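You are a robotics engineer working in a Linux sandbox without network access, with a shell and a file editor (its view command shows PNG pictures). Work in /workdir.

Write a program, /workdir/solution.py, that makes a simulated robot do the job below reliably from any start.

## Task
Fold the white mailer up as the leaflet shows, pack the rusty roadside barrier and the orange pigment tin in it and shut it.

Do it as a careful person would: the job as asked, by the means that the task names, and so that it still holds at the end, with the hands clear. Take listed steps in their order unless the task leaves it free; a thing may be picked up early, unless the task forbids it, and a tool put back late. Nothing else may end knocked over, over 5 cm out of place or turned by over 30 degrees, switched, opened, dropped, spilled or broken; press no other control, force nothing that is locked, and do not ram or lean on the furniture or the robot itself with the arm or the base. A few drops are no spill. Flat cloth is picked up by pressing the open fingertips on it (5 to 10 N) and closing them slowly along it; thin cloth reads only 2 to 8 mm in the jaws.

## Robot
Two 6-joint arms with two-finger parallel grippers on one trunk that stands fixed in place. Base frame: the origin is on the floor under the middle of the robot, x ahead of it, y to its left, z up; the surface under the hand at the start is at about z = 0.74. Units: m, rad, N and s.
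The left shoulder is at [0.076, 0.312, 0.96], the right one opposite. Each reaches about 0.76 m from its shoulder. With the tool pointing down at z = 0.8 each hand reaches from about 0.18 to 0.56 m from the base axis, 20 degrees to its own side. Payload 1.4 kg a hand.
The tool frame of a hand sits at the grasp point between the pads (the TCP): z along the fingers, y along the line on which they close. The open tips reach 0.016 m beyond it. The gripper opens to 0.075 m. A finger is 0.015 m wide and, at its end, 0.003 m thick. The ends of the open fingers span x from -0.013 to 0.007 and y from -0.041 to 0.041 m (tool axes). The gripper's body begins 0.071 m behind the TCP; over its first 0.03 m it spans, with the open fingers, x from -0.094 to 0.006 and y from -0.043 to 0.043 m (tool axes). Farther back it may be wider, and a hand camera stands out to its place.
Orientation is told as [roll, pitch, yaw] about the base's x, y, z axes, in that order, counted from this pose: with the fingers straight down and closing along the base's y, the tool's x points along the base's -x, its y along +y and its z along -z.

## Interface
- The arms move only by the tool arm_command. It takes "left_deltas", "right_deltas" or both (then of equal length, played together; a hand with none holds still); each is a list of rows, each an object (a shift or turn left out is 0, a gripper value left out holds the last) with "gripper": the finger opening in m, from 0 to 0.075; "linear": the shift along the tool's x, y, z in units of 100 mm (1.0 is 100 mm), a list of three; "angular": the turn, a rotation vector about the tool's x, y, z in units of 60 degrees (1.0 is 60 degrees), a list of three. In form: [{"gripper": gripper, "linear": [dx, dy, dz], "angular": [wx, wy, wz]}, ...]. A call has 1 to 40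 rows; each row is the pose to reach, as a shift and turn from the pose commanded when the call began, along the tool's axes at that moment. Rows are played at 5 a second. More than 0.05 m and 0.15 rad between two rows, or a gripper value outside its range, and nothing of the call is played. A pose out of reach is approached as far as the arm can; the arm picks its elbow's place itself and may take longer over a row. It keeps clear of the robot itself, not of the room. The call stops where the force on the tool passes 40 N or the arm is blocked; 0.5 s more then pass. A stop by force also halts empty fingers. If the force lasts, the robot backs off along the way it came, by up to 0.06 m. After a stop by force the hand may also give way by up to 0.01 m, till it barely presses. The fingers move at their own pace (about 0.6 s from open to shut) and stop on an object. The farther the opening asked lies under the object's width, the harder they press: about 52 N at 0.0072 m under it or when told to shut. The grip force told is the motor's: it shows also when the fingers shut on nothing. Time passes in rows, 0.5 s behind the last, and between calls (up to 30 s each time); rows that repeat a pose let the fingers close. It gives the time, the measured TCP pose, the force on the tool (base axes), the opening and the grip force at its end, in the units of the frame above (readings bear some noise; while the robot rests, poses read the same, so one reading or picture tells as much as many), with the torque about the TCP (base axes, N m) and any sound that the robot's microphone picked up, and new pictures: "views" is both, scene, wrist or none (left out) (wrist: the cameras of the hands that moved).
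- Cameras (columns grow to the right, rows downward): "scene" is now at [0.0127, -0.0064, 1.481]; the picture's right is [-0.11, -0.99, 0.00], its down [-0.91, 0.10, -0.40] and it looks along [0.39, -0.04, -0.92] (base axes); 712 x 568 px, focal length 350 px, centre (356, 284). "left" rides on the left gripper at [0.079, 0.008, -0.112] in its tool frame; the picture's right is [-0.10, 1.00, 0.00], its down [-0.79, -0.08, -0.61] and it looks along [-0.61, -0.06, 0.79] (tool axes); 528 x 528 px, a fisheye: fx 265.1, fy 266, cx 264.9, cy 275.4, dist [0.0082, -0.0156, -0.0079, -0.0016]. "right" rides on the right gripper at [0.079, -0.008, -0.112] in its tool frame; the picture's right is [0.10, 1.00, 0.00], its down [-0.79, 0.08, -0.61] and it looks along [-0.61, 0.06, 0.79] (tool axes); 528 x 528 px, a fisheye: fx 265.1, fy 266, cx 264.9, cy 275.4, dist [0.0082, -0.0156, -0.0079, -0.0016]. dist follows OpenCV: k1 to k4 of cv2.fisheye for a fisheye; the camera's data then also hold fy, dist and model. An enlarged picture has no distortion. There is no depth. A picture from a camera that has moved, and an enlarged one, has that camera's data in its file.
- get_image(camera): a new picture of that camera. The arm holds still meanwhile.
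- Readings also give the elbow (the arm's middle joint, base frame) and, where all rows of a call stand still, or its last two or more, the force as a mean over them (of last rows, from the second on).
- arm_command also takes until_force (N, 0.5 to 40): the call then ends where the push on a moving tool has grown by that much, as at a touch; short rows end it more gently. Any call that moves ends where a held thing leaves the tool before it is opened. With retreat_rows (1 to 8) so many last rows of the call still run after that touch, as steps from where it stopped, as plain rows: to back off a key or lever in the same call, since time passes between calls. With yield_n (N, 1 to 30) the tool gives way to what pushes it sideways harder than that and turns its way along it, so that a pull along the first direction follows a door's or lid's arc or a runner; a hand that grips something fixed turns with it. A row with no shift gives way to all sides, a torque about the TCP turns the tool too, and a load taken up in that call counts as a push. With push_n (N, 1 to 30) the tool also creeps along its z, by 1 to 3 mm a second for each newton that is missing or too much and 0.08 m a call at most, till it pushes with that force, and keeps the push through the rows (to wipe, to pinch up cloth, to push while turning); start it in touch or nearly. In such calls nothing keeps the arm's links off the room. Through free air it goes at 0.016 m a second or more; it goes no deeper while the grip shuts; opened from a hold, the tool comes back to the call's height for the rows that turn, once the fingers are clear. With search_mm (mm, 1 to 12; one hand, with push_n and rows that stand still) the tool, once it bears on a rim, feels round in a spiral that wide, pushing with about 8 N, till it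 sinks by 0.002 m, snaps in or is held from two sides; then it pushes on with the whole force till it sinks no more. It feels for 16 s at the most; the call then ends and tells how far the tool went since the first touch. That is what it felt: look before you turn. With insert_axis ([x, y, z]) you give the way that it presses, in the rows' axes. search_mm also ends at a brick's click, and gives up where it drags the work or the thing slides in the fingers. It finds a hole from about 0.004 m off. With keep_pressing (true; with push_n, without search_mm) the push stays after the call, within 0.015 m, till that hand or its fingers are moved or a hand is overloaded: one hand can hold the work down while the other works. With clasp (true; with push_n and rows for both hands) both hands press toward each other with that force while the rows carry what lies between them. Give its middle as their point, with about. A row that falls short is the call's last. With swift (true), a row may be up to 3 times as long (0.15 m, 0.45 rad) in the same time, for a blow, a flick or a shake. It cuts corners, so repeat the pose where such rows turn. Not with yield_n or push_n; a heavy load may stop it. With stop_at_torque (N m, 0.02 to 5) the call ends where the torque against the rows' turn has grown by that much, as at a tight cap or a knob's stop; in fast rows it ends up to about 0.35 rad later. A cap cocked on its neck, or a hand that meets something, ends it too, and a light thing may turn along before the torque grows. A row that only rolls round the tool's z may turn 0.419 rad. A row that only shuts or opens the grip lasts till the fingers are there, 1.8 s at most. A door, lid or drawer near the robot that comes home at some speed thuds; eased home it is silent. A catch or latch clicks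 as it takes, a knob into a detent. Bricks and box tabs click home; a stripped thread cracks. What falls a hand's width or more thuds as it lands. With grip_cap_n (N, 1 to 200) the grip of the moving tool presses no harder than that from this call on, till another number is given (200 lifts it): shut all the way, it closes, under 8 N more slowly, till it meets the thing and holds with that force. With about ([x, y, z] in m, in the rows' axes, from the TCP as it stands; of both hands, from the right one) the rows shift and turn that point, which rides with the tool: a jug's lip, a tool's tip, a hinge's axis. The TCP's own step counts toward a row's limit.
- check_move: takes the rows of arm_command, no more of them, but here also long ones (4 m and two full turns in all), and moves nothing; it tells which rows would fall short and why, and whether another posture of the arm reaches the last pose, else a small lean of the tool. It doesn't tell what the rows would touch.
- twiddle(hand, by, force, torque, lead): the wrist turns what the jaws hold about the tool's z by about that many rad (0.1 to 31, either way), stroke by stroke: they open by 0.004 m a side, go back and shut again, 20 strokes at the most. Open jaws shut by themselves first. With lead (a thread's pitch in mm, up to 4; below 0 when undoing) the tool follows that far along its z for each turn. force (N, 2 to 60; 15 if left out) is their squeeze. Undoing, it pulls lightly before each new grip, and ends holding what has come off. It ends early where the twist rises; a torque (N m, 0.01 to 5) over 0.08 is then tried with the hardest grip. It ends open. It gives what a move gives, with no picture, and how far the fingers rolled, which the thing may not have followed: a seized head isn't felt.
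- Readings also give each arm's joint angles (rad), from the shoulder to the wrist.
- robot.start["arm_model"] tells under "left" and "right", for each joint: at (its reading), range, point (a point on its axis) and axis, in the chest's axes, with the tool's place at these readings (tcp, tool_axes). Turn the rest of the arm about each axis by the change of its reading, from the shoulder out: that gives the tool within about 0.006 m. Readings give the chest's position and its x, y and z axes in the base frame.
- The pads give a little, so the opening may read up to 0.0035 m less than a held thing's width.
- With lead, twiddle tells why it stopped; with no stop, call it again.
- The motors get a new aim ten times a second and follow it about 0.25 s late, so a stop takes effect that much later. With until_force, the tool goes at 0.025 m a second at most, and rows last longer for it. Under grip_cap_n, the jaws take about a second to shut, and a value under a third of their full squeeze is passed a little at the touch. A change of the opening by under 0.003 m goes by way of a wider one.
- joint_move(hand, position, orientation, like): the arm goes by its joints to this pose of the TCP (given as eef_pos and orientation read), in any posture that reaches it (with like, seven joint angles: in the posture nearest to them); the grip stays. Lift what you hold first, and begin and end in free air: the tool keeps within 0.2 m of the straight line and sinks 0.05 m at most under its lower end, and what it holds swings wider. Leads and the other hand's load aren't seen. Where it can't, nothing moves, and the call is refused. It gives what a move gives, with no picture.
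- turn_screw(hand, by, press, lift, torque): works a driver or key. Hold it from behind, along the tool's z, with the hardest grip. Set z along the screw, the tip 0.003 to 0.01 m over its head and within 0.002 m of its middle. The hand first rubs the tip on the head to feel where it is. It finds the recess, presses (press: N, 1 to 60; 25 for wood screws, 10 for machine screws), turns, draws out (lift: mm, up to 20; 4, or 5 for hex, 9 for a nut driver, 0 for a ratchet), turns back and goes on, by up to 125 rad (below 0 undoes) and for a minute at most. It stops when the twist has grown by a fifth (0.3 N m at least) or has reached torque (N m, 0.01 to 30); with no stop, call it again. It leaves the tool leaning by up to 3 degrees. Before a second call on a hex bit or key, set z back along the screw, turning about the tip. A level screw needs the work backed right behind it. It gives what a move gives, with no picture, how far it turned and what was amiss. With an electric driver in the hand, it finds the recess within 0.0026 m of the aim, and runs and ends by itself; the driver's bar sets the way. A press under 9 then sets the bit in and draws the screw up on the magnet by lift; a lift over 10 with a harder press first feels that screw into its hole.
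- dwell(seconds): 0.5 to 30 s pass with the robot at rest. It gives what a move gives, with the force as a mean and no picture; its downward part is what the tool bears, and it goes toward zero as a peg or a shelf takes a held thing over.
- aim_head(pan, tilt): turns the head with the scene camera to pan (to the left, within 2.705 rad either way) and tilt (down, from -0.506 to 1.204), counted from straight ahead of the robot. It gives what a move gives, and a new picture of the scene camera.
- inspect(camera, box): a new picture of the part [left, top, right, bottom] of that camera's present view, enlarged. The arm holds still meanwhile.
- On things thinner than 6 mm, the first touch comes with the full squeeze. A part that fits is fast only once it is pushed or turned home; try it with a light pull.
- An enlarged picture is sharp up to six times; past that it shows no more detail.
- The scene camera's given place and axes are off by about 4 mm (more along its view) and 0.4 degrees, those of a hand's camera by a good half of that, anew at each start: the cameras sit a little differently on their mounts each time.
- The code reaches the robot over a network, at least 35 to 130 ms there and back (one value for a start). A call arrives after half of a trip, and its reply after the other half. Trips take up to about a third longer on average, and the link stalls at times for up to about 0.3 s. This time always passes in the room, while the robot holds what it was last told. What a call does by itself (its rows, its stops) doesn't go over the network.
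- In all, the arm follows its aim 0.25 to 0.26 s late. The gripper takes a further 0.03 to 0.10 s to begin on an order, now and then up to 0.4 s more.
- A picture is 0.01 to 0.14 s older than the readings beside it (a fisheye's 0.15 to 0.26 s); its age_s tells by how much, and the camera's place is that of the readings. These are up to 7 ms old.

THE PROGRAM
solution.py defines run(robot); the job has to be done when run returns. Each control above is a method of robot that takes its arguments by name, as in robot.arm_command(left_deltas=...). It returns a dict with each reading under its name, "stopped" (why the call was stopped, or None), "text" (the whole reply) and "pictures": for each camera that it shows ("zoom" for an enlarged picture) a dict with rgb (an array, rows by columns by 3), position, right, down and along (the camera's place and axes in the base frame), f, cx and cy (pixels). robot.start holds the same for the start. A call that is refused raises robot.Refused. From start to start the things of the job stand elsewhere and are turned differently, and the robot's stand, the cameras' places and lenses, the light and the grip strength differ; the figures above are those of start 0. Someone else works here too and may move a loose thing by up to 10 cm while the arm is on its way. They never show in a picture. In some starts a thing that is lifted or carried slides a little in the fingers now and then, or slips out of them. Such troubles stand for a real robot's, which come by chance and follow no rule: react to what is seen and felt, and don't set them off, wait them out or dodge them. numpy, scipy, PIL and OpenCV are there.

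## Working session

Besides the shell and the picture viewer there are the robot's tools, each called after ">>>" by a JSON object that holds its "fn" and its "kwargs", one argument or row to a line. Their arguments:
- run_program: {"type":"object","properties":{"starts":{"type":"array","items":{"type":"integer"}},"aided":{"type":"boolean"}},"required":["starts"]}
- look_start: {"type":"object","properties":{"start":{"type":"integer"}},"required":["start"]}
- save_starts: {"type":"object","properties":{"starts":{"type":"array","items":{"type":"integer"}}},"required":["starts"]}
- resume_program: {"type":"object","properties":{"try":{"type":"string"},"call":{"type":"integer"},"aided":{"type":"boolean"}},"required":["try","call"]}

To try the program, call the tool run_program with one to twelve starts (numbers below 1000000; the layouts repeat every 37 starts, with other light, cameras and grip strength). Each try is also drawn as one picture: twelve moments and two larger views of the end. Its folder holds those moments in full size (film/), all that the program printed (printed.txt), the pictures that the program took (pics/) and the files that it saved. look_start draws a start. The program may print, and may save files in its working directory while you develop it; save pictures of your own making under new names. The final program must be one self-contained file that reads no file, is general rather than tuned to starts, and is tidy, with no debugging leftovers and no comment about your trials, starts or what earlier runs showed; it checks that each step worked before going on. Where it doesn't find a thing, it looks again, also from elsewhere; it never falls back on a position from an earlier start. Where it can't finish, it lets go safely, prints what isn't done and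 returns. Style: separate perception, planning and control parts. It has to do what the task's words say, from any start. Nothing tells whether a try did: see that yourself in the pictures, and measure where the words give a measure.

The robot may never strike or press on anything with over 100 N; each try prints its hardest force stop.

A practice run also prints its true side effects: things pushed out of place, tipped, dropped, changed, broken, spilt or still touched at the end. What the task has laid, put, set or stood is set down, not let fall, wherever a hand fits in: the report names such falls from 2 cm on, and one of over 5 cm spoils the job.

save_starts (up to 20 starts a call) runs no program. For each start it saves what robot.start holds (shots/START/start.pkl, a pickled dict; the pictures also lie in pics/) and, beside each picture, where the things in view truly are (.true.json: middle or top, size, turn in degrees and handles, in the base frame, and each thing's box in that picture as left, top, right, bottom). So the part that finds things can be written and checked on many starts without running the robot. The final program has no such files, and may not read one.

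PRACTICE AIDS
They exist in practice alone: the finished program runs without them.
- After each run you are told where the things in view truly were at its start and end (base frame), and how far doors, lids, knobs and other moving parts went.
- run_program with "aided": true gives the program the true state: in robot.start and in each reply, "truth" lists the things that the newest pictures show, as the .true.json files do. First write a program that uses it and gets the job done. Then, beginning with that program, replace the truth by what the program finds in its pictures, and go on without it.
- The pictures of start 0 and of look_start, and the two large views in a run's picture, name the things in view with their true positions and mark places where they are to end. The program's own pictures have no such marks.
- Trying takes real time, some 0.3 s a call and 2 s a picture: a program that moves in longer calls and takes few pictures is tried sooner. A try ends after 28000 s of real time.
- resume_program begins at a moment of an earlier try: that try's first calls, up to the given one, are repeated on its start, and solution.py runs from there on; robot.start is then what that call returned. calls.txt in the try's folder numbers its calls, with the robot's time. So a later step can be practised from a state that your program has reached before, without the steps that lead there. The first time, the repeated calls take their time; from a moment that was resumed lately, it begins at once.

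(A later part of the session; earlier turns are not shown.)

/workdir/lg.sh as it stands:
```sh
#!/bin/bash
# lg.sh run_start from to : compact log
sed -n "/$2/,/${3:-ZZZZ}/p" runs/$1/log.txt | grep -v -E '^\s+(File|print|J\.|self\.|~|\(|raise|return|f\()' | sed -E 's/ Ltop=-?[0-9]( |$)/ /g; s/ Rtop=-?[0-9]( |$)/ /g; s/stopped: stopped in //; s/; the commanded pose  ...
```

```bash
cd /workdir && cat dev/strokes.py
```

```text
TIP = (1, 0, 16)
LENGTHS = {"front": 65.4, "inner": 64.6, "wing": 56.5, "flap": 60.5, "ear": 58.7, "lid": 150.0}


def between(states, step=12.0):
    """These states of the mailer with others between, no more than so many degrees or millimetres apart."""
    way = [states[0]]
    for a, b in zip(states[:-1], states[1:]):
        change = max(np.degrees(np.abs(b.angles - a.angles).sum() + np.linalg.norm(rotvec(b.R @ a.R.T))),
                     np.linalg.norm(b.origin - a.origin) / MM / 2)
        count = max(1, int(np.ceil(change / step)))
        way += [a.toward(b, (i + 1) / count) for i in range(count)]
    return way


def flat_on(mailer, name, pitch, flip, lean=0.0):
    """Tool axes with the pads flat on a panel folded farther by the lean, pointing at its crease but for the pitch."""
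    along, out, inside = mailer.axes(name)
    c, s = column(cosd(lean)), column(sind(lean))
    out, inside = c * out + s * inside, c * inside - s * out
    return tool_frame(column(sind(pitch)) * along - column(cosd(pitch)) * out, column(np.sign(flip)) * inside)


def drawn_back(step, distances, opening, mailer=None, touch=None):
    return [Step(step.p - step.R[..., 2] * d * MM, step.R, (0, 0, 0), opening, mailer or step.mailer,
                 step.touch if touch is None else touch) for d in distances]


def lowest_corner(R):
    return 1 + 5 * np.clip(-R[..., 2, 0] / 0.15, -1, 1)


def pinch_stroke(mailer, name, turn, along, pitch, flip, held=None, gap=2.5, press=26.0):
    """Pinches a panel that lies low between its edge and its crease, and tips it up about the inner fingertip."""
    parent, rest = PANELS[INDEX[name]].parent, mailer[name]
    flat = mailer.folded({name: 0})
    touch = ("table", "footing", name, parent, PANELS[INDEX[parent]].parent or parent)
    edge = LENGTHS[name.split()[-1]] * cosd(rest)
    gap = max(gap, (OPEN - edge) / 2 - 2)

    def step(lean, height, opening, state, push=0.0, share=1.0, speed=0.05):
        R = flat_on(mailer.folded({name: 90 + lean}), name, pitch, flip)
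        inner = edge + gap - OPEN if opening == OPEN else edge - opening
        place = flat.on(name, along, inner + (1 - share) * opening / 2, height + 1.5)
        return Step(place, R, vector(lowest_corner(R), share * np.sign(flip) * opening / 2, 16), opening, state,
                    touch, -push * UP, speed)
    tips = [step(lean, 0, held or OPEN - 2 * gap, mailer.folded({name: rest + lean}), press,
                 speed=0.003 if 0 < lean < 3 and rest < 5 else 0.03)
            for lean in (-2, *np.linspace(2, turn, 5))]
    after = mailer.folded({name: sprung_back(rest + turn)})
    return {"hover": [step(-3, 30 + 65 * sind(rest), OPEN, mailer), step(-3, 8, OPEN, mailer)],
            "land": [step(-3, 0, OPEN, mailer, speed=0.02), step(-3, -1, OPEN, mailer, press, 0.45, 0.03)],
            "tip": tips,
            "leave": [step(turn, 1, OPEN, after), step(turn / 2, 15, OPEN, after, speed=0.1),
                      step(-3, 30 + 65 * sind(after[name]), OPEN, after, speed=0.1)]}


def turning_force(state, crease, rest, place):
    """The push at this place that holds a crease at its angle."""
    _, out, inside = state.axes(crease)
    way = np.cross(np.cross(out, inside), np.mean(np.reshape(place, (-1, 3)), 0) - state.on(crease, 0, 0))
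    return way / (way @ way) * crease_moment(crease, rest, state[crease])


def grip_stroke(rest, states, name, along, out, pitch, flip, press=0.0, touch=(), lever=None, bearing=None):
    """Takes a raised panel between the pads, leads it through these states and lets go in the last.

    While a crease turns, the hand presses down with so many newtons, at the grip or at the bearing (X, Y).
    The lever is a crease that is turned by a push rather than by the pads' hold.
    """
    touch = (name, *touch)

    def step(state, force=0.0, aside=0.0):
        place = state.on(name, along, out, aside)
        push = turning_force(state, lever, rest[lever], place) if lever and force else 0
        return Step(place, flat_on(state, name, pitch, flip), TIP, 0, state, touch, push - force * UP,
                    moment=np.cross(state.at(*bearing) - place, -force * UP) if bearing else (0, 0, 0))
    span = LENGTHS[name.split()[-1]]
    corners = rest.on(name, np.array([-25, 25, 0]), np.array([span, span, 30]))
    astray = (corners - states[0].on(name, 0, 0)) @ states[0].axes(name)[2] / MM
    forces = [0.0] + [press * np.any(a.angles != b.angles) for a, b in zip(states[:-2], states[1:])] + [0.0]
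    return {"reach": drawn_back(step(states[0], aside=(astray.min() + astray.max()) / 2), (55, 35, 15, 0),
                                min(np.ptp(astray) + 28, OPEN), rest),
            "lead": [step(state, force) for state, force in zip(states, forces)],
            "leave": drawn_back(step(states[-1]), (0, 25, 50), 32)}


def flatten_stroke(mailer, name, along, out, pitch, flip, start=72, end=178):
    """Leads a wall upright in a grip, presses it on down with the outer fingertip and lets it come back."""
    rest, after = mailer[name], sprung_back(end)

    def step(angle, rested):
        state, slant = mailer.folded({name: angle}), angle - 88
        opening = 3 + (LENGTHS[name] + 8 - np.min(out)) * sind(slant)
        R = flat_on(mailer.folded({name: 88}), name, pitch * (1 - slant / 180), flip)
        place = state.on(name, along, out + 5 * sind(slant), -1.5)
        push = turning_force(state, name, rested, place)
        if rested == rest:
            push = push + state.axes(name)[2] * np.interp(angle, (88, 100, 140, 170), (0, 2.5, 3.5, 13))
        return Step(place, R, vector(1, -np.sign(flip) * opening / 2, 16), opening, state,
                    (name, "floor", "table"), push)
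    up = grip_stroke(mailer, [mailer.folded({name: a}) for a in (start, 88)], name, along, out, pitch, flip)
    ease = [step(a, after) for a in np.linspace(end, after, 5)[1:]]
    return {"reach": up["reach"], "lead": up["lead"], "press": [step(a, rest) for a in np.linspace(88, end, 7)[1:]],
            "ease": ease, "leave": drawn_back(ease[-1], (0, 25, 55), 36)}


def leaning(mailer, lean_x, lean_y, roll):
    """Tool axes with the hand leaning toward the mailer's X and Y, and the jaws turned from its X."""
    z = -mailer.way(np.tan(np.radians(lean_x)), np.tan(np.radians(lean_y)), 1.0)
    return tool_frame(z, mailer.way(cosd(roll), sind(roll)))


def pin_stroke(states, x, y, lean_x, lean_y, roll, press=20.0):
    """Presses the floor to the table with shut fingertips while the mailer goes through these states."""
    R = leaning(states[0], lean_x, lean_y, roll)
    flat = [name for name in ("floor", "back", "left wall", "right wall") if all(s[name] < 5 for s in states)]

    def step(state, height, push=0.0, speed=0.08):
        return Step(state.at(x, y, 3 + height), R, vector(lowest_corner(R), 0, 16), 0, state, ("table", *flat),
                    -push * UP, speed)
    return {"hover": drawn_back(step(states[0], 8), (60, 25, 0), 0),
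            "land": [step(states[0], 0, 0, 0.02), step(states[0], -1, press, 0.03)],
            "stay": [step(state, -1, press) for state in states[1:]],
            "leave": drawn_back(step(states[-1], 5), (0, 25, 60), 0)}


def clamp_stroke(states, name, along, out, pitch, flip, press=8.0):
    """Holds the mailer to the table by a wall that is locked, while it goes through these states."""
    mailer, side = states[0], name.split()[0]
    R, place = flat_on(mailer, name, pitch, flip), mailer.on(name, along, out, 3.4 * (side in HANDS))
    touch = [panel for panel in INDEX if panel.startswith(side) and "wing" not in panel]

    def step(state, force=0.0):
        return Step(place, R, TIP, 0, state, touch, -force * UP, moment=0.7 * np.cross(mailer.origin - place, -force * UP))
    return {"hover": drawn_back(step(mailer), (70, 45, 20, 0), 34), "land": [step(mailer), step(mailer, press)],
            "stay": [step(state, press) for state in states[1:]],
            "leave": [step(states[-1])] + drawn_back(step(states[-1]), (0, 30, 70), 34)}


def roll_stroke(mailer, side, along, pitch, tilt, press=27.0):
    """Pushes a side wall up and its inner wall over with one fingertip, while the other comes to back the wall.

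    Then the hand slides straight down till its body bears on the roll, and presses the tabs into their slots.
    """
    wall, top, roll = (f"{side} {part}" for part in ("wall", "top", "inner"))
    touch = wall, top, roll, side + " front ear", side + " back ear"
    flip, slant = 1 if side == "right" else -1, 46.5
    low, rest, home = mailer[wall], mailer[roll], mailer.folded({wall: 90, top: 90, roll: 90})

    def step(raised, rolled, lean, opening, out=39, push=(0, 0), share=0.0):
        state = mailer.folded({wall: raised, top: 0, roll: rolled})
        R = flat_on(state, wall, pitch + share * (slant - pitch), flip, 90 - lean - raised)
        return Step(state.on(roll, along, out, -1.5), R, vector(5, flip * opening / 2, 16), opening, state, touch,
                    push[0] * mailer.way(-flip, 0) - push[1] * UP, 0.05)

    def seated(height, force, opening, backing=True):
        place = home.on(wall, along - 63.5, 66.5 + height, max(opening / 2 - 1.6, 3.4) if backing else 3.4)
        return Step(place, flat_on(home, wall, slant, flip), (3, 0, -71), opening, home,
                    (*touch, "floor", "table", *(name + "!" for name in (*touch, "front"))), -force * UP, 0.04)
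    return {"reach": drawn_back(step(low, rest, tilt, 20, 17), (45, 28, 12, 0), 20),
            "up": [step(low + 18, rest + 4, tilt, 20, 18, (1.5, 0)), step(low / 3 + 46, rest + 8, tilt, 34, 26, (1.5, 0)),
                   step(70, rest + 10, tilt / 2 + 23, 48, 33, (1.5, 0)), step(83, rest / 2 + 42, 45, 60, 38, (1.5, 0.5))],
            "over": [step(88, 92, 34, 51, push=(2, 1.5)), step(88, 110, 16, 42, push=(2, 3), share=0.3),
                     step(88, 128, 0, 35, push=(1.5, 3.5), share=0.7), step(89, 145, 0, 27, push=(1.5, 4), share=1)],
            "down": [seated(14, 5, 27), seated(3, 6, 27)],
            "close": [seated(3, 6, 19), seated(3, 6, 12)],
            "crease": [seated(2, press / 2, 15), seated(0, press, 15)],
            "ease": [seated(3, 2, 13)],
            "seat": [seated(2, press / 2, 10), seated(0, press, 10)],
            "leave": [seated(height, 0, 28, False) for height in (8, 40, 85)]}


def leading_corner(R, way):
    return 1 + 6 * np.clip(R[..., 0] @ way / 0.15, -1, 1)


def wing_stroke(mailer, name, along, pitch, flip, out=41.0):
    """Pushes a wing over with one fingertip, while the other goes behind the lid, and pinches it flat."""
    rest, flat = mailer[name], mailer.folded({name: 0})
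    R, (_, outward, inside) = flat_on(flat, name, pitch, flip), flat.axes(name)

    def step(angle, clear, rested=rest, lift=0.0, opening=None):
        state = mailer.folded({name: angle})
        place, thick = state.on(name, along, out, -1.5 - lift), 3 * (angle < 85)
        opening = opening or max(out * sind(angle) - (1.5 + lift) * cosd(angle) + 1.5 + clear - thick, 0)
        push = turning_force(state, name, rested, place)
        return Step(place, R, vector(leading_corner(R, -outward), np.sign(flip) * (opening / 2 + thick), 16), opening,
                    state, (name, "lid"), push - inside * min(push @ inside, 0), 0.04)
    first, square, last = step(rest, 12, lift=7), step(85, 7), step(95, 9, 95, 6)
    return {"reach": drawn_back(first, (50, 25, 0), first.opening),
            "lead": [step(rest + 12, 10), square, step(112, 0, opening=square.opening)],
            "close": [step(angle, clear) for angle, clear in ((132, 3), (154, 0), (178, -4))],
            "leave": [step(160, 6, 160, 3), step(128, 8, 128, 4), *drawn_back(last, (0, 25, 45), last.opening)]}


def tuck_stroke(mailer, along, pitch, flip, lean, out=40.0, narrow=44):
    """One fingertip bends the flap under; the other lands on the lid and brings it down till the flap is in.

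    The fingers keep their distance, and the hand rolls over the lid's edge, till the lid is all but shut.
    """
    start, rest, across = mailer.ajar, mailer["flap"], mailer.way(1, 0)

    def pose(state, place, finger, slope, opening, push):
        span, down = mailer.way(0, cosd(slope), sind(slope)), mailer.way(0, sind(slope), -cosd(slope))
        R = tool_frame(column(cosd(pitch)) * down + column(sind(pitch)) * across, column(np.sign(flip)) * span)
        return Step(place + column(along) * across * MM, R,
                    vector(leading_corner(R, -UP), finger * np.sign(flip) * opening / 2, 16), opening, state,
                    ("flap", "lid"), push, 0.04)

    def on_flap(elevation, flap, slope, opening, lift=0.0):
        state = mailer.lid_at(elevation, flap)
        place = state.on("flap", 0, out + max(100 - flap, 0) / 8, -1.5 - lift)
        push = turning_force(state, "flap", rest, place) + state.axes("lid")[2] * 1.2 * (opening == narrow)
        return pose(state, place, -1, slope, opening, push)

    def astride(elevation, flap=113):
        depth = out * sind(flap) + 1.5 - 1.5 * cosd(flap)
        return on_flap(elevation, flap, max(np.degrees(np.arcsin(depth / narrow)) - elevation, 0), narrow)

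    def on_lid(elevation, slope, force, opening=narrow, lift=0.0):
        state = mailer.lid_at(elevation, 100)
        place = state.on("lid", 0, 85 - (opening - narrow) / 2, -1.5 - lift)
        return pose(state, place, 1, slope, opening, mailer.way(0, slope / 40 - force / 6, -force))
    return {"reach": drawn_back(on_flap(start, rest, lean, 60, 7), (45, 20, 0), 60),
            "close": [on_flap(start - 2, rest + 4, lean, 60), on_flap(start - 8, (rest + 104) / 2, lean / 2, 60),
                      on_flap(start - 10, 100, 0, 60), astride(start - 14, 108),
                      *(astride(e) for e in np.linspace(start - 14, 23, 2 + int((start - 30) / 11))[1:]),
                      on_lid(18, 28, 2.5), on_lid(12, 14, 3), on_lid(7, 3, 3)],
            "leave": [on_lid(7, 3, 2, 58), *(on_lid(7, 3, 0, 58, lift) for lift in (6, 30, 70))]}


def backstop_stroke(states, along, pitch, flip, away):
    """Puts the back of an open fingertip behind the back wall, while the mailer goes through these states."""
    wall = states[0].folded({"back": 85})
    flat, inside = flat_on(wall, "back", pitch, flip), wall.axes("back")[2]
    R = tool_frame(flat[..., 2] + column(np.tan(np.radians(away))) * inside, flat[..., 1])

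    def step(state, gap):
        return Step(wall.on("back", along, 42, -4.5 - gap), R, vector(1, np.sign(flip) * OPEN / 2, 16), OPEN, state,
                    ("back", "lid"), speed=0.04)
    return {"hover": drawn_back(step(states[0], 18), (35, 15, 0), OPEN, touch=()), "land": [step(states[0], 3)],
            "stay": [step(state, 3) for state in states[1:]],
            "leave": drawn_back(step(states[-1], 14), (0, 20, 45), OPEN, touch=())}


def shut_stroke(mailer, x, out, lean_x, lean_y, roll, press=1.5):
    """Presses the lid down with shut fingertips."""
    R, start = leaning(mailer, lean_x, lean_y, roll), mailer.ajar

    def step(elevation, height, push=0.0, speed=0.03):
        state = mailer.lid_at(elevation, 88 + elevation / 2)
        return Step(state.on("lid", x, out, -1.5 - height), R, vector(lowest_corner(R), 0, 16), 0, state,
                    ("lid", "flap"), -push * UP, speed)
    return {"reach": drawn_back(step(start, 10), (50, 20, 0), 0),
            "lead": [step(start, 2)], "close": [step(start / 2 + 1, 0, press / 2), step(2, 0, press)],
            "leave": [step(2, 3), step(0, 25, speed=0.08), step(0, 70, speed=0.1)]}


def carry_stroke(mailer, name, good, place, turn, end, lean, height, tip_back=0.0, width=None):
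    """Takes one of the goods from above and sets it down at a place; turn and end are the hand's headings there.

    The hand leans along its pads all the while, and toward the mailer's front by tip_back at the end.
    """
    width, clear = width or GOODS[name][1] / MM, 4.0 * (name == "tin")

    def step(spot, heading, raised, opening, back=0.0, push=0.0, speed=0.08):
        ahead = vector(cosd(heading), sind(heading), 0)
        down = -UP - column(np.tan(np.radians(lean))) * ahead + column(np.tan(np.radians(back))) * mailer.way(0, 1)
        R = tool_frame(down, np.cross(UP, ahead))
        up = clear + raised + np.abs(R[..., 2, 1]) * width / 2
        return Step(spot + column(up) * UP * MM, R, vector(lowest_corner(R), 0, 16), opening, mailer,
                    (name, "table", "floor"), -push * UP, speed)
    source, held, wide = good.centre - good.half[2] * UP, width - 8, width + 24
    return {"hover": [step(source, turn, max(height, 55), wide)],
            "reach": [step(source, turn, 14, wide), step(source, turn, 0, wide, push=3.0 * (clear == 0), speed=0.03)],
            "lift": [step(source, turn, 8, held, speed=0.03), step(source, turn, height, held)],
            "back": [step(source, turn, 8, held), step(source, turn, 0, held, speed=0.02),
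                     step(source, turn, 0, wide), step(source, turn, height, wide)],
            "set": [step(place, end, height, held, tip_back), step(place, end, 10, held, tip_back, speed=0.05),
                    step(place, end, 0, held, tip_back, 1.0, 0.02)],
            "leave": [step(place, end, raised, width + 12, tip_back) for raised in (0, 25, max(height, 55))]}
```

```bash
cd /workdir && cat dev/moves.py
```

```text
class Move:
    """A stroke whose free values are yet to be chosen; build takes the mailer and those values."""

    def __init__(self, what, build, hands=HANDS, **ranges):
        self.what, self.build, self.hands, self.ranges = what, build, hands, ranges


class Plan:
    """A move with its hand and its values; called with the mailer, it gives the stroke."""

    def __init__(self, move, hand, cost, values):
        self.move, self.hand, self.cost, self.values = move, hand, cost, values

    def __call__(self, mailer, **more):
        return self.move.build(mailer, **self.values, **more)


def through(mailer, changes):
    """The mailer's states as these changes, of creases or of its pose, are made one after the other."""
    states = [mailer]
    for change in changes:
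        states.append(states[-1].folded(change) if isinstance(change, dict) else states[-1].laid(*change))
    return between(states[1:], 15)


SPOTS = {"front": (-80, 80), "inner": (-40, 40, 0, 60), "ear": (-4, 14, 5, 8)}
GRIPS = {"front": dict(along=(-75, 75, 0, 150), out=(22, 35), pitch=(-45, 45, 0, 40)),
         "inner": dict(along=(-45, 45, 0, 60), out=(25, 38), pitch=(-45, 45, 0, 40)),
         "ear": dict(along=(-12, 16), out=(18, 38), pitch=(-55, 125)),
         "flap": dict(along=(-55, 55, 0, 80), out=(28, 42), pitch=(-50, 50, 0, 40)),
         "wing": dict(along=(-24, -10), out=(26, 42), pitch=(20, 100))}


def beside_notch(along):
    return np.sign(along) * (24 + 0.7 * np.abs(along))


def pinch_move(name, hands=HANDS):
    def build(mailer, along, **values):
        return pinch_stroke(mailer, name, 48, beside_notch(along) if name == "front" else along, **values)
    return Move(f"the edge of the {name}", build, hands, along=SPOTS[name.split()[-1]], pitch=(-35, 35, 0, 12), flip=FLIP)


def bend_move(name, changes, press=3.0, hands=HANDS, touch=(), lever=None, bearing=None, **ranges):
    def build(mailer, **values):
        return grip_stroke(mailer, through(mailer, changes), name, press=press, touch=touch, lever=lever,
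                           bearing=bearing, **values)
    return Move("the " + name, build, hands, **{**GRIPS[name.split()[-1]], **ranges}, flip=FLIP)


def back_ear_move(side):
    ear = side + " back ear"
    return bend_move(ear, [{ear: 60}, {ear: 154}, {ear: 95}], out=(20, 32), pitch=(-55, 55, 0, 45))


def back_wall_move(side, angle):
    """Lifts the back wall by an ear; with the lid's weight on it, it rests lower than other panels do."""
    ear = side + " back ear"
    return bend_move(ear, [{ear: 88}, {"back": angle}, {"back": 0.73 * angle - 28}], 6.0, lever="back")


def front_ear_move(side):
    ear = side + " front ear"

    def build(mailer, **values):
        changes = [{ear: mailer[ear], "front": 88}, {ear: 160}, {ear: 130}, {ear: 163}, {ear: 92}, {"front": 90}]
        return grip_stroke(mailer, through(mailer, changes), ear, press=4.0, bearing=(0, -61.5), **values)
    return Move("the " + ear, build, along=(-8, 6), out=(28, 42), pitch=(55, 125, 90, 25), flip=FLIP)


def side_move(side):
    wall, inner = side + " wall", side + " inner"
    return bend_move(inner, [{inner: 55}, {wall: 25, inner: 65}, {wall: 60, inner: 58}, {wall: 84, inner: 44},
                             {wall: 44, inner: 46}], 1.0, [side], (side + " back ear", side + " front ear"), wall)


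def flatten_move(hand):
    def build(mailer, along, **values):
        return flatten_stroke(mailer, "front", beside_notch(along), **values)
    return Move("the front wall", build, [hand], along=(-65, 65, 0, 60), out=(44, 48), pitch=(-30, 30, 0, 15), flip=FLIP)


def roll_move(side):
    return Move(f"the {side} roll", lambda mailer, **values: roll_stroke(mailer, side, **values), [side],
                along=(12, 22, 15, 6), pitch=(0, 50, 40, 25), tilt=(46, 60, 56, 6))


def pin_move(hand, states=(), x=(-20, 62)):
    side = 1 if hand == "right" else -1
    return Move("the floor", lambda mailer, x, **values: pin_stroke([mailer, *states], side * x, **values), [hand],
                x=x, y=(-25, 50), lean_x=(-35, 35, 0, 20), lean_y=(-35, 35, 0, 20), roll=(-180, 180))


def side_pin_move(hand, states=()):
    return pin_move(hand, states, (110, 152))


def clamp_move(hand, states=()):
    wall = hand + " wall"
    return Move("the " + wall, lambda mailer, **values: clamp_stroke([mailer, *states], wall, **values), [hand],
                along=(-30, 25), out=(25, 42), pitch=(10, 60, 25, 25), flip=FLIP)


def front_clamp_move(hand, states=()):
    way = 1 if hand == "right" else -1

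    def build(mailer, along, lean, **values):
        return clamp_stroke([mailer, *states], "front", way * along, pitch=-way * lean, **values)
    return Move("the front", build, [hand], along=(-20, 45, 15, 40), out=(28, 40), lean=(10, 52, 35, 25), flip=FLIP)


def prop_move(hand, states):
    """Takes a back ear, slides the mailer to where these states have it, and holds it to the table there.

    The back wall is at first ajar, so that its ears leave the side walls free to come up, and then upright.
    """
    ear = hand + " back ear"

    def build(mailer, place=states[0].pose, **values):
        def leading(start, *changes):
            way = through(start, changes)
            stroke = grip_stroke(start, way + way[-1:], ear, press=6.0, lever="back", bearing=(0, 61.5), **values)
            return stroke["reach"], stroke["lead"][:-1], stroke["leave"]
        there = mailer.laid(*place)
        reach, ajar, _ = leading(mailer, {ear: 88}, {"back": 66}, place, {"back": 68})
        _, upright, leave = leading(there, {ear: 88, "back": 68}, {"back": 89})
        lowered = grip_stroke(there, through(there, [{ear: 88, "back": 66}, mailer.pose, {"back": mailer["back"] + 4}]), ear, **values)
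        stay = [Step(upright[-1].p, upright[-1].R, (0, 0, 0), 0, state, upright[-1].touch) for state in (upright[-1].mailer, *states)]
        return {"reach": reach, "lead": ajar, "rise": upright[1:], "stay": stay, "leave": leave,
                "lower": lowered["lead"] + lowered["leave"]}
    return Move("the " + ear, build, [hand], along=(-5, 18), out=(25, 42), pitch=(20, 80, 60, 25), flip=FLIP)


def slide_move(mailer, name, way):
    """Slides the mailer by a raised panel; the front wall is stood up on the way."""
    held = max(mailer[name], 62)
    changes = [{name: held}, {name: max(held, 90)}, *way[:-1:3], way[-1], {name: max(mailer[name], 54)}]
    return bend_move(name, changes, **({"pitch": (-55, 125)} if "ear" in name else {}))


def flap_move(angle):
    """Bends the flap with the lid led back a little, so that the hand needn't point upward."""
    return bend_move("flap", [{}, {"lid": -19, "flap": angle}, {"lid": -2, "flap": sprung_back(angle) + 3}], 5.0, bearing=(0, 55))


def wing_move(side, angle):
    wing = side + " wing"
    return bend_move(wing, [{}, {wing: angle}, {wing: sprung_back(angle) + 3}], 5.0, [side], bearing=(0, 55))


def wing_flat_move(side):
    wing = side + " wing"
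    return Move("the " + wing, lambda mailer, **values: wing_stroke(mailer, wing, **values), [side],
                along=(-28, 0), pitch=(10, 55, 25, 25), flip=FLIP)


def tuck_move(hand):
    way = 1 if hand == "right" else -1

    def build(mailer, tilt, **values):
        return tuck_stroke(mailer, pitch=-way * tilt, **values)
    return Move("the flap", build, [hand], along=(-20, 20, 0, 10), tilt=(5, 40, 22, 12), lean=(0, 35, 0, 25), flip=FLIP)


def backstop_move(hand, states=()):
    way = 1 if hand == "right" else -1

    def build(mailer, along, lean, **values):
        return backstop_stroke([mailer, *states], way * along, -way * lean, **values)
    return Move("the back wall", build, [hand], along=(-15, 30, 0, 15), lean=(15, 65, 40, 30), away=(10, 40, 15, 25), flip=FLIP)


def shut_move():
    return Move("the lid", shut_stroke, x=(-40, 40, 0, 30), out=(85, 105), lean_x=(-30, 30, 0, 20),
                lean_y=(-30, 15, 0, 20), roll=(-180, 180))


def carry_move(room, name, place, heading, height, **ranges):
    """Carries one of the goods to place(mailer, **values), the barrier so that it lies along heading(mailer)."""
    def build(mailer, turn, end, lean, tip_back=0.0, width=None, **values):
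        good = room.blocks[name]
        if name == "barrier":
            turn, end = np.degrees(good.yaw) + 180 * (turn > 0), heading(mailer) + 180 * (end > 0)
        return carry_stroke(mailer, name, good, place(mailer, **values), turn, end, lean, height, tip_back, width)
    return Move("the " + name, build, HANDS[::-1], turn=(-180, 180), end=(-180, 180), lean=(-35, 35, 0, 15), **ranges)


def aside_move(room, name, pose):
    return carry_move(room, name, lambda mailer: np.r_[pose[:2], TABLE], lambda mailer: pose[2], 34)


PACKING = {"barrier": dict(x=(-1, 1), y=(17, 27, 23, 3), tip_back=(0, 20, 0, 12)),
           "tin": dict(x=(-35, 35, 0, 40), y=(-29, -22, -26, 2))}


def pack_move(room, name):
    return carry_move(room, name, lambda mailer, x, y: mailer.at(x, y, 3), lambda mailer: mailer.yaw, 88, **PACKING[name])
```

```bash
cd /workdir && for s in 1 3 5 7 16 17 37 39 45 46 50 52; do echo -n "$s: "; W=200 ./lg.sh 068_start$s '>> ends' '>> front' | grep -E 'take:lead|^plan' | grep -A1 -E 'back ear' | grep -oE 'plan\([0-9]+\) the [a-z]+ back ear [LR] [0-9.]+|back=[0-9]+' | sed -E 's/plan\([0-9]+\) the (.)[a-z]+ back ear /\1/' | tr '\n' ' '; echo -n " || front end: "; W=200 ./lg.sh 068_start$s '>> right' | grep -m1 -oE ' back=[0-9]+'; done
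```

```text
1: lL 1.4 rL 2.8 lL 0.0 lL 0.0 back=33 lL 0.9 back=36  || front end:  back=33
3: lL 1.3 rL 1.9 lL 0.0 back=33 lL 7.1 back=37  || front end:  back=33
5: lL 0.5 rL 0.5 lL 0.0 lL 0.3 back=33 lL 0.0 back=36  || front end:  back=34
7: lL 1.1 rL 2.8 lL 0.0 lL 0.0 back=33 lL 2.0 back=36 lL 0.8 back=38  || front end: 16: lL 0.5 rL 2.2 lL 0.0 lL 0.0 back=34 lL 1.3 back=36  || front end:  back=33
17: lL 0.8 rL 3.0 lL 0.1 back=33 lL 0.2 back=36  || front end:  back=32
37: lL 1.4 rL 1.9 lL 1.0 back=32 lL 0.6 back=36  || front end:  back=33
39: lL 0.6 rL 1.8 lL 0.0 back=33 lL 10.8 back=37  || front end:  back=33
45: lL 3.7 rL 2.9 lL 1.0 back=33 lL 0.4 back=37  || front end:  back=33
46: lL 1.0 rL 2.8 lL 0.8 back=33 lL 0.0 back=36  || front end:  back=33
50: lL 2.5 rL 3.0 lL 0.0 lL 0.0 back=32 lL 0.9 back=36  || front end:  back=33
52: lL 1.2 rL 4.8 lL 0.0 back=33 lL 2.6 back=37  || front end:  back=33
```

```bash
cd /workdir && F='s/ (Lfe|Lbe|Lwall|Ltop|Linner|Rfe|Rbe|Rwall|Rtop|Rinner|front)=-?[0-9]+//g'; W=300 ./lg.sh 068_start17 '>> shut' | sed -E "$F" | grep -v -E 'take:(reach|sq0)|hover' | cut -c1-150 | head -100
```

```text
>> shut
plan(2) the flap R 2.9 along=-26 out=29 pitch=-46 flip=0
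[621] look 330/376 back=87 lid=-4 Lwing=90 Rwing=87 @408,7,-99 | true:  402,12,-99
[624] take:lead R tip[-23, 56, 205] err[3, 3, 2] w=2.2 F[5, -5, 1] | flap=60 @406,15,-100
[625] bend:leave R tip[12, 26, 227] err[1, 3, 3] w=32.0 F[-1, 2, 0] | flap=51 @406,15,-100
[627] look 264/336 back=87 flap=52 Lwing=90 Rwing=88 @410,9,-100 | true:  406,15,-100
plan(2) the back wall R 0.6 along=2 lean=56 away=11 flip=1
[630] look 244/329 back=87 lid=-4 flap=52 Lwing=90 Rwing=87 @409,12,-100 | true:  406,15,-100
plan(1) the flap L 0.7 along=-1 tilt=28 lean=15 flip=1
[634] look 342/417 back=87 flap=51 Lwing=90 Rwing=87 @409,9,-101 | true:  403,15,-101
[636] tuck:close L tip[4, 70, 230] err[0, 2, 3] w=60.5 F[1, 5, 2] | lid=3 flap=53 @403,15,-101
[637] tuck:close L tip[4, 50, 204] err[0, 1, 2] w=60.5 F[-1, -3, 0] | lid=11 flap=74 @403,15,-101
[638] tuck:close L tip[4, 51, 184] err[0, 3, 3] w=60.5 F[-2, -7, 3] | flap=99 @403,15,-101
[639] tuck:close L tip[4, 33, 173] err[0, -1, 1] w=44.3 F[3, 8, 6] | lid=18 flap=108 @403,15,-101
[640] tuck:close L tip[4, 23, 160] err[0, 2, 0] w=41.0 F[3, 7, 6] | lid=20 flap=118 @403,15,-101
[641] tuck:close L tip[6, 18, 155] err[2, 9, 6] w=44.3 F[1, 7, 6] |  @403,15,-101
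[642] tuck:close L tip[6, 7, 146] err[2, 9, 7] w=44.3 F[1, 2, 6] | lid=29 flap=121 @403,15,-101
[643] tuck:close L tip[4, -11, 128] err[-1, 1, 0] w=42.5 F[-1, -4, 2] | lid=46 @402,16,-101
[644] tuck:close L tip[5, -21, 115] err[1, 0, -1] w=43.9 F[1, 3, 3] | lid=54 @404,16,-101
[645] tuck:close L tip[4, -26, 103] err[0, 1, -1] w=47.5 F[-2, -2, 3] | lid=62 flap=115 @406,16,-101
[646] tuck:close L tip[2, -29, 87] err[-2, 2, -2] w=43.9 F[-2, -4, 3] | lid=73 flap=117 @407,16,-101
[647] tuck:close L tip[3, -47, 79] err[-1, -11, -7] w=44.3 F[0, 0, 3] | back=86 lid=84 flap=92 @400,18,-101
[648] tuck:close L tip[1, -54, 73] err[-3, -13, -9] w=44.3 F[0, -3, 1] | lid=92 flap=87 @395,20,-101
[650] tuck:close L tip[-14, 69, 274] err[3, 0, 0] w=60.1 F[2, 7, 2] | lid=49 @412,16,-101
[651] let_go: R tip[28, 132, 60] err[0, 1, 1] w=74.9 F[0, -4, -1] | flap=70 @412,16,-101
[653] look 156/252 back=87 lid=89 flap=90 Lwing=90 Rwing=87 @416,7,-101 | true: lid=49 flap=70 412,16,-101
[653] look 258/298 back=87 lid=48 flap=71 Lwing=90 Rwing=86 @416,10,-101 | true:  412,16,-101
[653] look 169/362 back=87 lid=23 flap=51 Lwing=89 Rwing=88 @415,7,-101 | true: lid=49 flap=70 412,16,-101
plan(2) the back wall R 0.3 along=0 lean=54 away=10 flip=0
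[657] look 177/249 back=87 lid=49 flap=72 Lwing=90 Rwing=86 @413,13,-101 | true:  412,16,-101
plan(1) the flap L 0.0 along=0 tilt=22 lean=2 flip=0
[661] look 219/295 back=87 lid=48 flap=71 Lwing=88 Rwing=86 @416,10,-101 | true:  412,17,-101
[663] tuck:close L tip[4, -31, 130] err[-1, -1, 0] w=60.1 F[-1, 0, 1] | lid=54 flap=73 @412,16,-101
[664] tuck:close L tip[6, -29, 110] err[0, -2, -1] w=60.1 F[0, 0, 2] | lid=64 flap=77 @412,16,-101
[665] tuck:close L tip[6, -25, 104] err[0, -4, 1] w=60.1 F[-1, -3, 2] | lid=69 flap=82 @413,16,-101
[666] tuck:close L tip[6, -34, 99] err[0, -3, -5] w=44.3 F[2, 2, 0] | lid=79 flap=78 @421,14,-102
[667] tuck:close L tip[5, -34, 96] err[-1, -4, 0] w=44.3 F[-3, -6, 6] |  @421,14,-102
[668] tuck:close L tip[6, -32, 93] err[0, -1, 4] w=44.3 F[-3, -7, 9] | lid=83 flap=74 @426,12,-102
[669] tuck:close L tip[7, -32, 84] err[1, 3, -1] w=44.3 F[-1, -4, 3] | lid=84 flap=69 @426,12,-102
[670] tuck:close L tip[7, -37, 79] err[1, 3, -3] w=44.3 F[-1, -3, 4] | lid=86 flap=62 @426,12,-102
[671] tuck:close L tip[7, -37, 81] err[1, 4, 2] w=44.3 F[-2, -3, 4] | flap=57 @426,12,-102
[672] tuck:leave L tip[7, -31, 147] err[1, 2, 0] w=58.0 F[0, 0, -3] | lid=54 @421,13,-103
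[673] let_go: R tip[28, 126, 58] err[0, 0, -2] w=74.9 F[1, -3, -1] |  @420,13,-103
[675] look 90/209 back=87 lid=91 flap=90 Lwing=88 Rwing=86 @425,8,-103 | true: lid=54 flap=58 420,13,-103
[675] look 190/307 back=87 lid=52 flap=59 Lwing=90 Rwing=86 @424,8,-103 | true: 420,13,-103
[675] look 69/251 back=87 lid=-5 flap=78 Lwing=88 Rwing=86 @423,8,-103 | true: lid=54 flap=58 420,13,-103
plan(2) the back wall R 0.3 along=0 lean=54 away=10 flip=0
[679] look 172/263 back=87 lid=54 flap=59 Lwing=90 Rwing=86 @421,9,-103 | true:  420,13,-103
plan(1) the flap L 0.0 along=0 tilt=22 lean=0 flip=1
[683] look 207/348 back=87 lid=52 flap=59 Lwing=88 Rwing=86 @424,6,-103 | true:  420,13,-103
[685] tuck:close L tip[5, -39, 127] err[-1, 1, 1] w=60.1 F[1, 0, 2] | lid=58 flap=59 @420,13,-103
[686] tuck:close L tip[6, -34, 102] err[0, 1, 0] w=60.1 F[1, -2, 2] | lid=72 flap=65 @420,13,-103
[687] tuck:close L tip[6, -27, 95] err[0, -3, 2] w=60.1 F[-2, -7, 1] | lid=76 flap=77 @421,13,-103
[688] tuck:close L tip[8, -35, 94] err[1, -1, -2] w=44.3 F[4, 2, 1] | lid=86 flap=63 @429,9,-103
[689] tuck:close L tip[7, -34, 93] err[1, -3, 4] w=44.3 F[-4, -13, 9] |  @430,9,-103
[690] tuck:close L tip[8, -34, 86] err[2, 2, 0] w=43.9 F[-1, -6, 5] | flap=61 @431,8,-103
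[691] tuck:close L tip[7, -39, 79] err[1, 1, -4] w=44.3 F[-1, -4, 3] | flap=58 @430,9,-104
[692] tuck:close L tip[7, -39, 81] err[1, 2, 2] w=44.3 F[-1, -4, 4] | flap=56 @430,9,-104
[693] tuck:leave L tip[7, -32, 148] err[1, 1, 0] w=58.3 F[0, -1, -2] | lid=54 flap=59 @427,10,-104
[694] let_go: R tip[28, 126, 60] err[1, -1, 0] w=74.9 F[-2, 4, -1] |  @426,10,-104
[696] look 89/218 back=87 lid=91 flap=90 Lwing=88 Rwing=86 @431,6,-104 | true: lid=54 flap=59 426,10,-104
[696] look 200/311 back=87 lid=52 flap=60 Lwing=90 Rwing=86 @430,5,-104 | true: 426,10,-104
[696] look 67/259 back=87 flap=75 Lwing=88 Rwing=86 @431,5,-104 | true: lid=54 flap=59 426,10,-104
plan(2) the back wall R 0.3 along=3 lean=54 away=10 flip=1
[700] look 162/254 back=87 lid=54 flap=60 Lwing=90 Rwing=85 @428,6,-104 | true:  426,10,-104
plan(1) the flap L 0.0 along=0 tilt=22 lean=0 flip=1
[704] look 209/355 back=87 lid=52 flap=60 Lwing=88 Rwing=86 @430,3,-104 | true:  426,10,-104
[706] tuck:close L tip[6, -39, 128] err[0, 0, 0] w=60.1 F[0, 2, 3] | lid=58 @427,10,-104
[707] tuck:close L tip[6, -33, 104] err[0, 1, 0] w=60.1 F[1, -1, 3] | lid=71 flap=65 @428,10,-104
[708] tuck:close L tip[6, -23, 96] err[1, 0, 3] w=60.1 F[1, 0, 3] | lid=76 flap=78 @431,9,-104
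[709] tuck:close L tip[6, -36, 93] err[0, -3, -4] w=44.3 F[2, 2, 1] | lid=85 flap=67 @436,7,-105
[710] tuck:close L tip[4, -32, 92] err[-1, -1, 3] w=44.3 F[-1, -5, 9] |  @440,6,-106
[711] tuck:close L tip[4, -39, 76] err[-1, -4, -10] w=44.3 F[-1, -3, 0] | flap=63 @439,7,-106
[712] tuck:close L tip[4, -41, 80] err[-1, -1, -2] w=44.3 F[-3, -6, 2] |  @439,7,-106
[713] tuck:close L tip[5, -41, 83] err[-1, 0, 3] w=44.3 F[-1, -4, 3] | lid=87 flap=59 @439,7,-106
[714] tuck:leave L tip[6, -30, 148] err[1, 2, 0] w=58.3 F[-1, -3, -1] | lid=54 @437,7,-107
[715] let_go: R tip[31, 126, 58] err[0, -2, -2] w=74.9 F[0, 0, -1] |  @436,7,-107
[717] look 80/211 back=87 lid=90 flap=90 Lwing=88 Rwing=86 @440,2,-107 | true: lid=54 flap=58 436,7,-107
[717] look 178/298 back=87 lid=53 flap=59 Lwing=90 Rwing=85 @440,2,-107 | true: 436,7,-107
[717] look 61/254 back=87 lid=-4 flap=79 Lwing=89 Rwing=85 @439,2,-107 | true: lid=54 flap=58 436,7,-107
plan(2) the back wall R 0.3 along=-0 lean=54 away=10 flip=0
[721] look 160/261 back=88 lid=54 flap=57 Lwing=90 Rwing=85 @438,3,-107 | true: Rwing=88 436,7,-107
plan(1) the flap L 0.0 along=0 tilt=22 lean=0 flip=0
[725] look 193/340 back=87 lid=53 flap=59 Lwing=87 Rwing=86 @440,1,-107 | true:  436,7,-107
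[727] tuck:close L tip[5, -40, 126] err[-1, 1, 0] w=60.1 F[0, -1, 1] | lid=58 @437,7,-107
[728] tuck:close L tip[5, -34, 102] err[0, 1, 0] w=60.1 F[-1, -3, 1] | lid=72 flap=65 @437,7,-107
[729] tuck:close L tip[6, -25, 95] err[0, -1, 3] w=60.1 F[-1, -6, 1] | lid=76 flap=79 @439,6,-107
[730] tuck:close L tip[6, -38, 92] err[0, -3, -4] w=44.3 F[0, 1, 2] | lid=86 flap=64 @445,4,-107
[731] tuck:close L tip[6, -35, 91] err[0, -3, 2] w=44.3 F[-2, -10, 6] |  @447,2,-107
[732] tuck:close L tip[6, -38, 82] err[0, -2, -4] w=44.3 F[-2, -3, 2] |  @447,2,-108
[733] tuck:close L tip[5, -40, 79] err[0, 0, -4] w=44.3 F[-2, -5, 3] | flap=60 @447,2,-108
[734] tuck:close L tip[6, -40, 81] err[0, 1, 2] w=44.3 F[-2, -8, 4] | lid=88 flap=56 @447,2,-108
[735] tuck:leave L tip[7, -31, 148] err[1, 2, 1] w=58.3 F[0, -1, -1] | lid=54 flap=58 @444,3,-108
[736] let_go: R tip[29, 126, 58] err[1, -1, -2] w=74.9 F[-1, 1, -1] |  @443,3,-108
[738] look 76/208 back=87 lid=94 flap=90 Lwing=87 Rwing=86 @448,-2,-108 | true: lid=54 flap=58 443,3,-108
[738] look 187/299 back=87 lid=53 flap=59 Lwing=90 Rwing=85 @447,-2,-108 | true: 443,3,-108
[738] look 57/252 back=87 flap=76 Lwing=87 Rwing=86 @446,-2,-108 | true: lid=54 flap=58 443,3,-108
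plan(2) the back wall R 0.3 along=1 lean=54 away=10 flip=1
[742] look 145/229 back=88 lid=54 flap=58 Lwing=90 Rwing=85 @446,-0,-108 | true:  443,3,-108
plan(1) the flap L 0.0 along=0 tilt=22 lean=0 flip=-0
```

```bash
cd /workdir && F='s/ (Lfe|Lbe|Lwall|Ltop|Linner|Rfe|Rbe|Rwall|Rtop|Rinner|front)=-?[0-9]+//g'; for s in 1 3 5 16 37 39 45 50; do echo "-- $s"; W=300 ./lg.sh 068_start$s '>> shut' | sed -E "$F" | awk '/tuck:close/{l=$0; next} /tuck:leave|tuck: /{print l; print; next} /^plan.*the flap.*tilt/{p=$0} /tuck:reach/{print p; print} /close:leave|ASTRAY/{print}' | cut -c1-140; done
```

```text
-- 1
[684] tuck:close L tip[9, -36, 82] err[3, 5, 3] w=43.9 F[-1, -4, 1] | lid=89 flap=89 @395,36,-105
[685] tuck:leave L tip[8, -32, 148] err[2, 0, 0] w=58.0 F[0, -4, -2] | lid=90 @395,36,-105
[696] close:leave L tip[1, -39, 138] err[0, 1, 0] w=0.0 F[-1, 0, -1] |  @395,36,-105
-- 3
[591] tuck:close L tip[3, -51, 76] err[-2, -9, -3] w=43.6 F[-2, -7, 2] | lid=92 flap=87 @375,11,-96
[592] tuck:leave L tip[5, -35, 148] err[-1, -2, 0] w=57.8 F[3, 5, -1] |  @375,11,-96
[603] close:leave L tip[1, -38, 138] err[-1, -1, 0] w=0.0 F[-1, -1, -2] |  @375,11,-96
-- 5
[634] tuck:close L tip[8, -38, 81] err[3, 3, 1] w=44.1 F[-1, -3, 2] | lid=89 flap=88 @391,28,-95
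[635] tuck:leave L tip[5, -29, 148] err[-1, 3, 0] w=58.0 F[0, 0, -2] |  @391,28,-95
[646] close:leave L tip[-2, -16, 137] err[-3, 3, -1] w=0.0 F[-1, -1, -2] |  @391,28,-95
-- 16
[655] tuck:close L tip[6, -40, 80] err[1, 2, 0] w=44.0 F[0, -3, 2] | lid=86 flap=91 @389,29,-97
[656] tuck:leave L tip[7, -33, 148] err[1, 0, 1] w=58.0 F[0, 0, -2] | lid=85 @389,29,-97
[667] close:leave L tip[0, -25, 139] err[0, 0, 2] w=0.0 F[4, 6, 0] |  @389,29,-97
-- 37
[649] tuck:close L tip[7, -37, 79] err[1, 4, 0] w=43.8 F[-2, -5, 2] | lid=90 flap=88 @375,28,-97
[650] tuck:leave L tip[6, -33, 147] err[0, 0, -1] w=57.8 F[0, 0, -2] | lid=92 @375,28,-97
[661] close:leave L tip[0, -19, 137] err[0, 0, -1] w=0.0 F[-5, -8, -3] |  @375,28,-97
-- 39
[636] tuck:close L tip[7, -37, 81] err[2, 3, 2] w=43.9 F[-1, -4, 1] | lid=89 flap=88 @405,15,-101
[637] tuck:leave L tip[5, -34, 147] err[0, -2, -1] w=58.0 F[1, -1, -2] | lid=91 @404,15,-101
[648] close:leave L tip[-1, -34, 137] err[0, -1, -1] w=0.0 F[-4, -4, -1] |  @404,15,-101
-- 45
!! ASTRAY lution.py", line 1973, in look Astray()
[672] tuck:close L tip[7, -38, 80] err[1, 3, 1] w=44.2 F[-1, -4, 1] | lid=89 flap=89 @382,33,-95
[673] tuck:leave L tip[7, -30, 149] err[1, 3, 1] w=58.2 F[0, -2, -2] |  @382,33,-95
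[684] close:leave L tip[1, -18, 137] err[0, 2, -1] w=0.0 F[-1, 0, -1] |  @382,33,-95
-- 50
[735] tuck:close L tip[9, -36, 82] err[3, 5, 3] w=44.2 F[0, -3, 1] | lid=88 flap=89 @417,17,-103
[736] tuck:leave L tip[3, -28, 145] err[-2, 4, -2] w=58.3 F[-1, -6, -3] | lid=90 @417,17,-103
[747] close:leave L tip[-3, -27, 137] err[-3, 2, -1] w=0.0 F[-2, -3, -3] |  @417,17,-103
[777] close:leave L tip[-3, -23, 137] err[-2, 1, -1] w=0.0 F[-3, -3, -2] |  @423,14,-102
```

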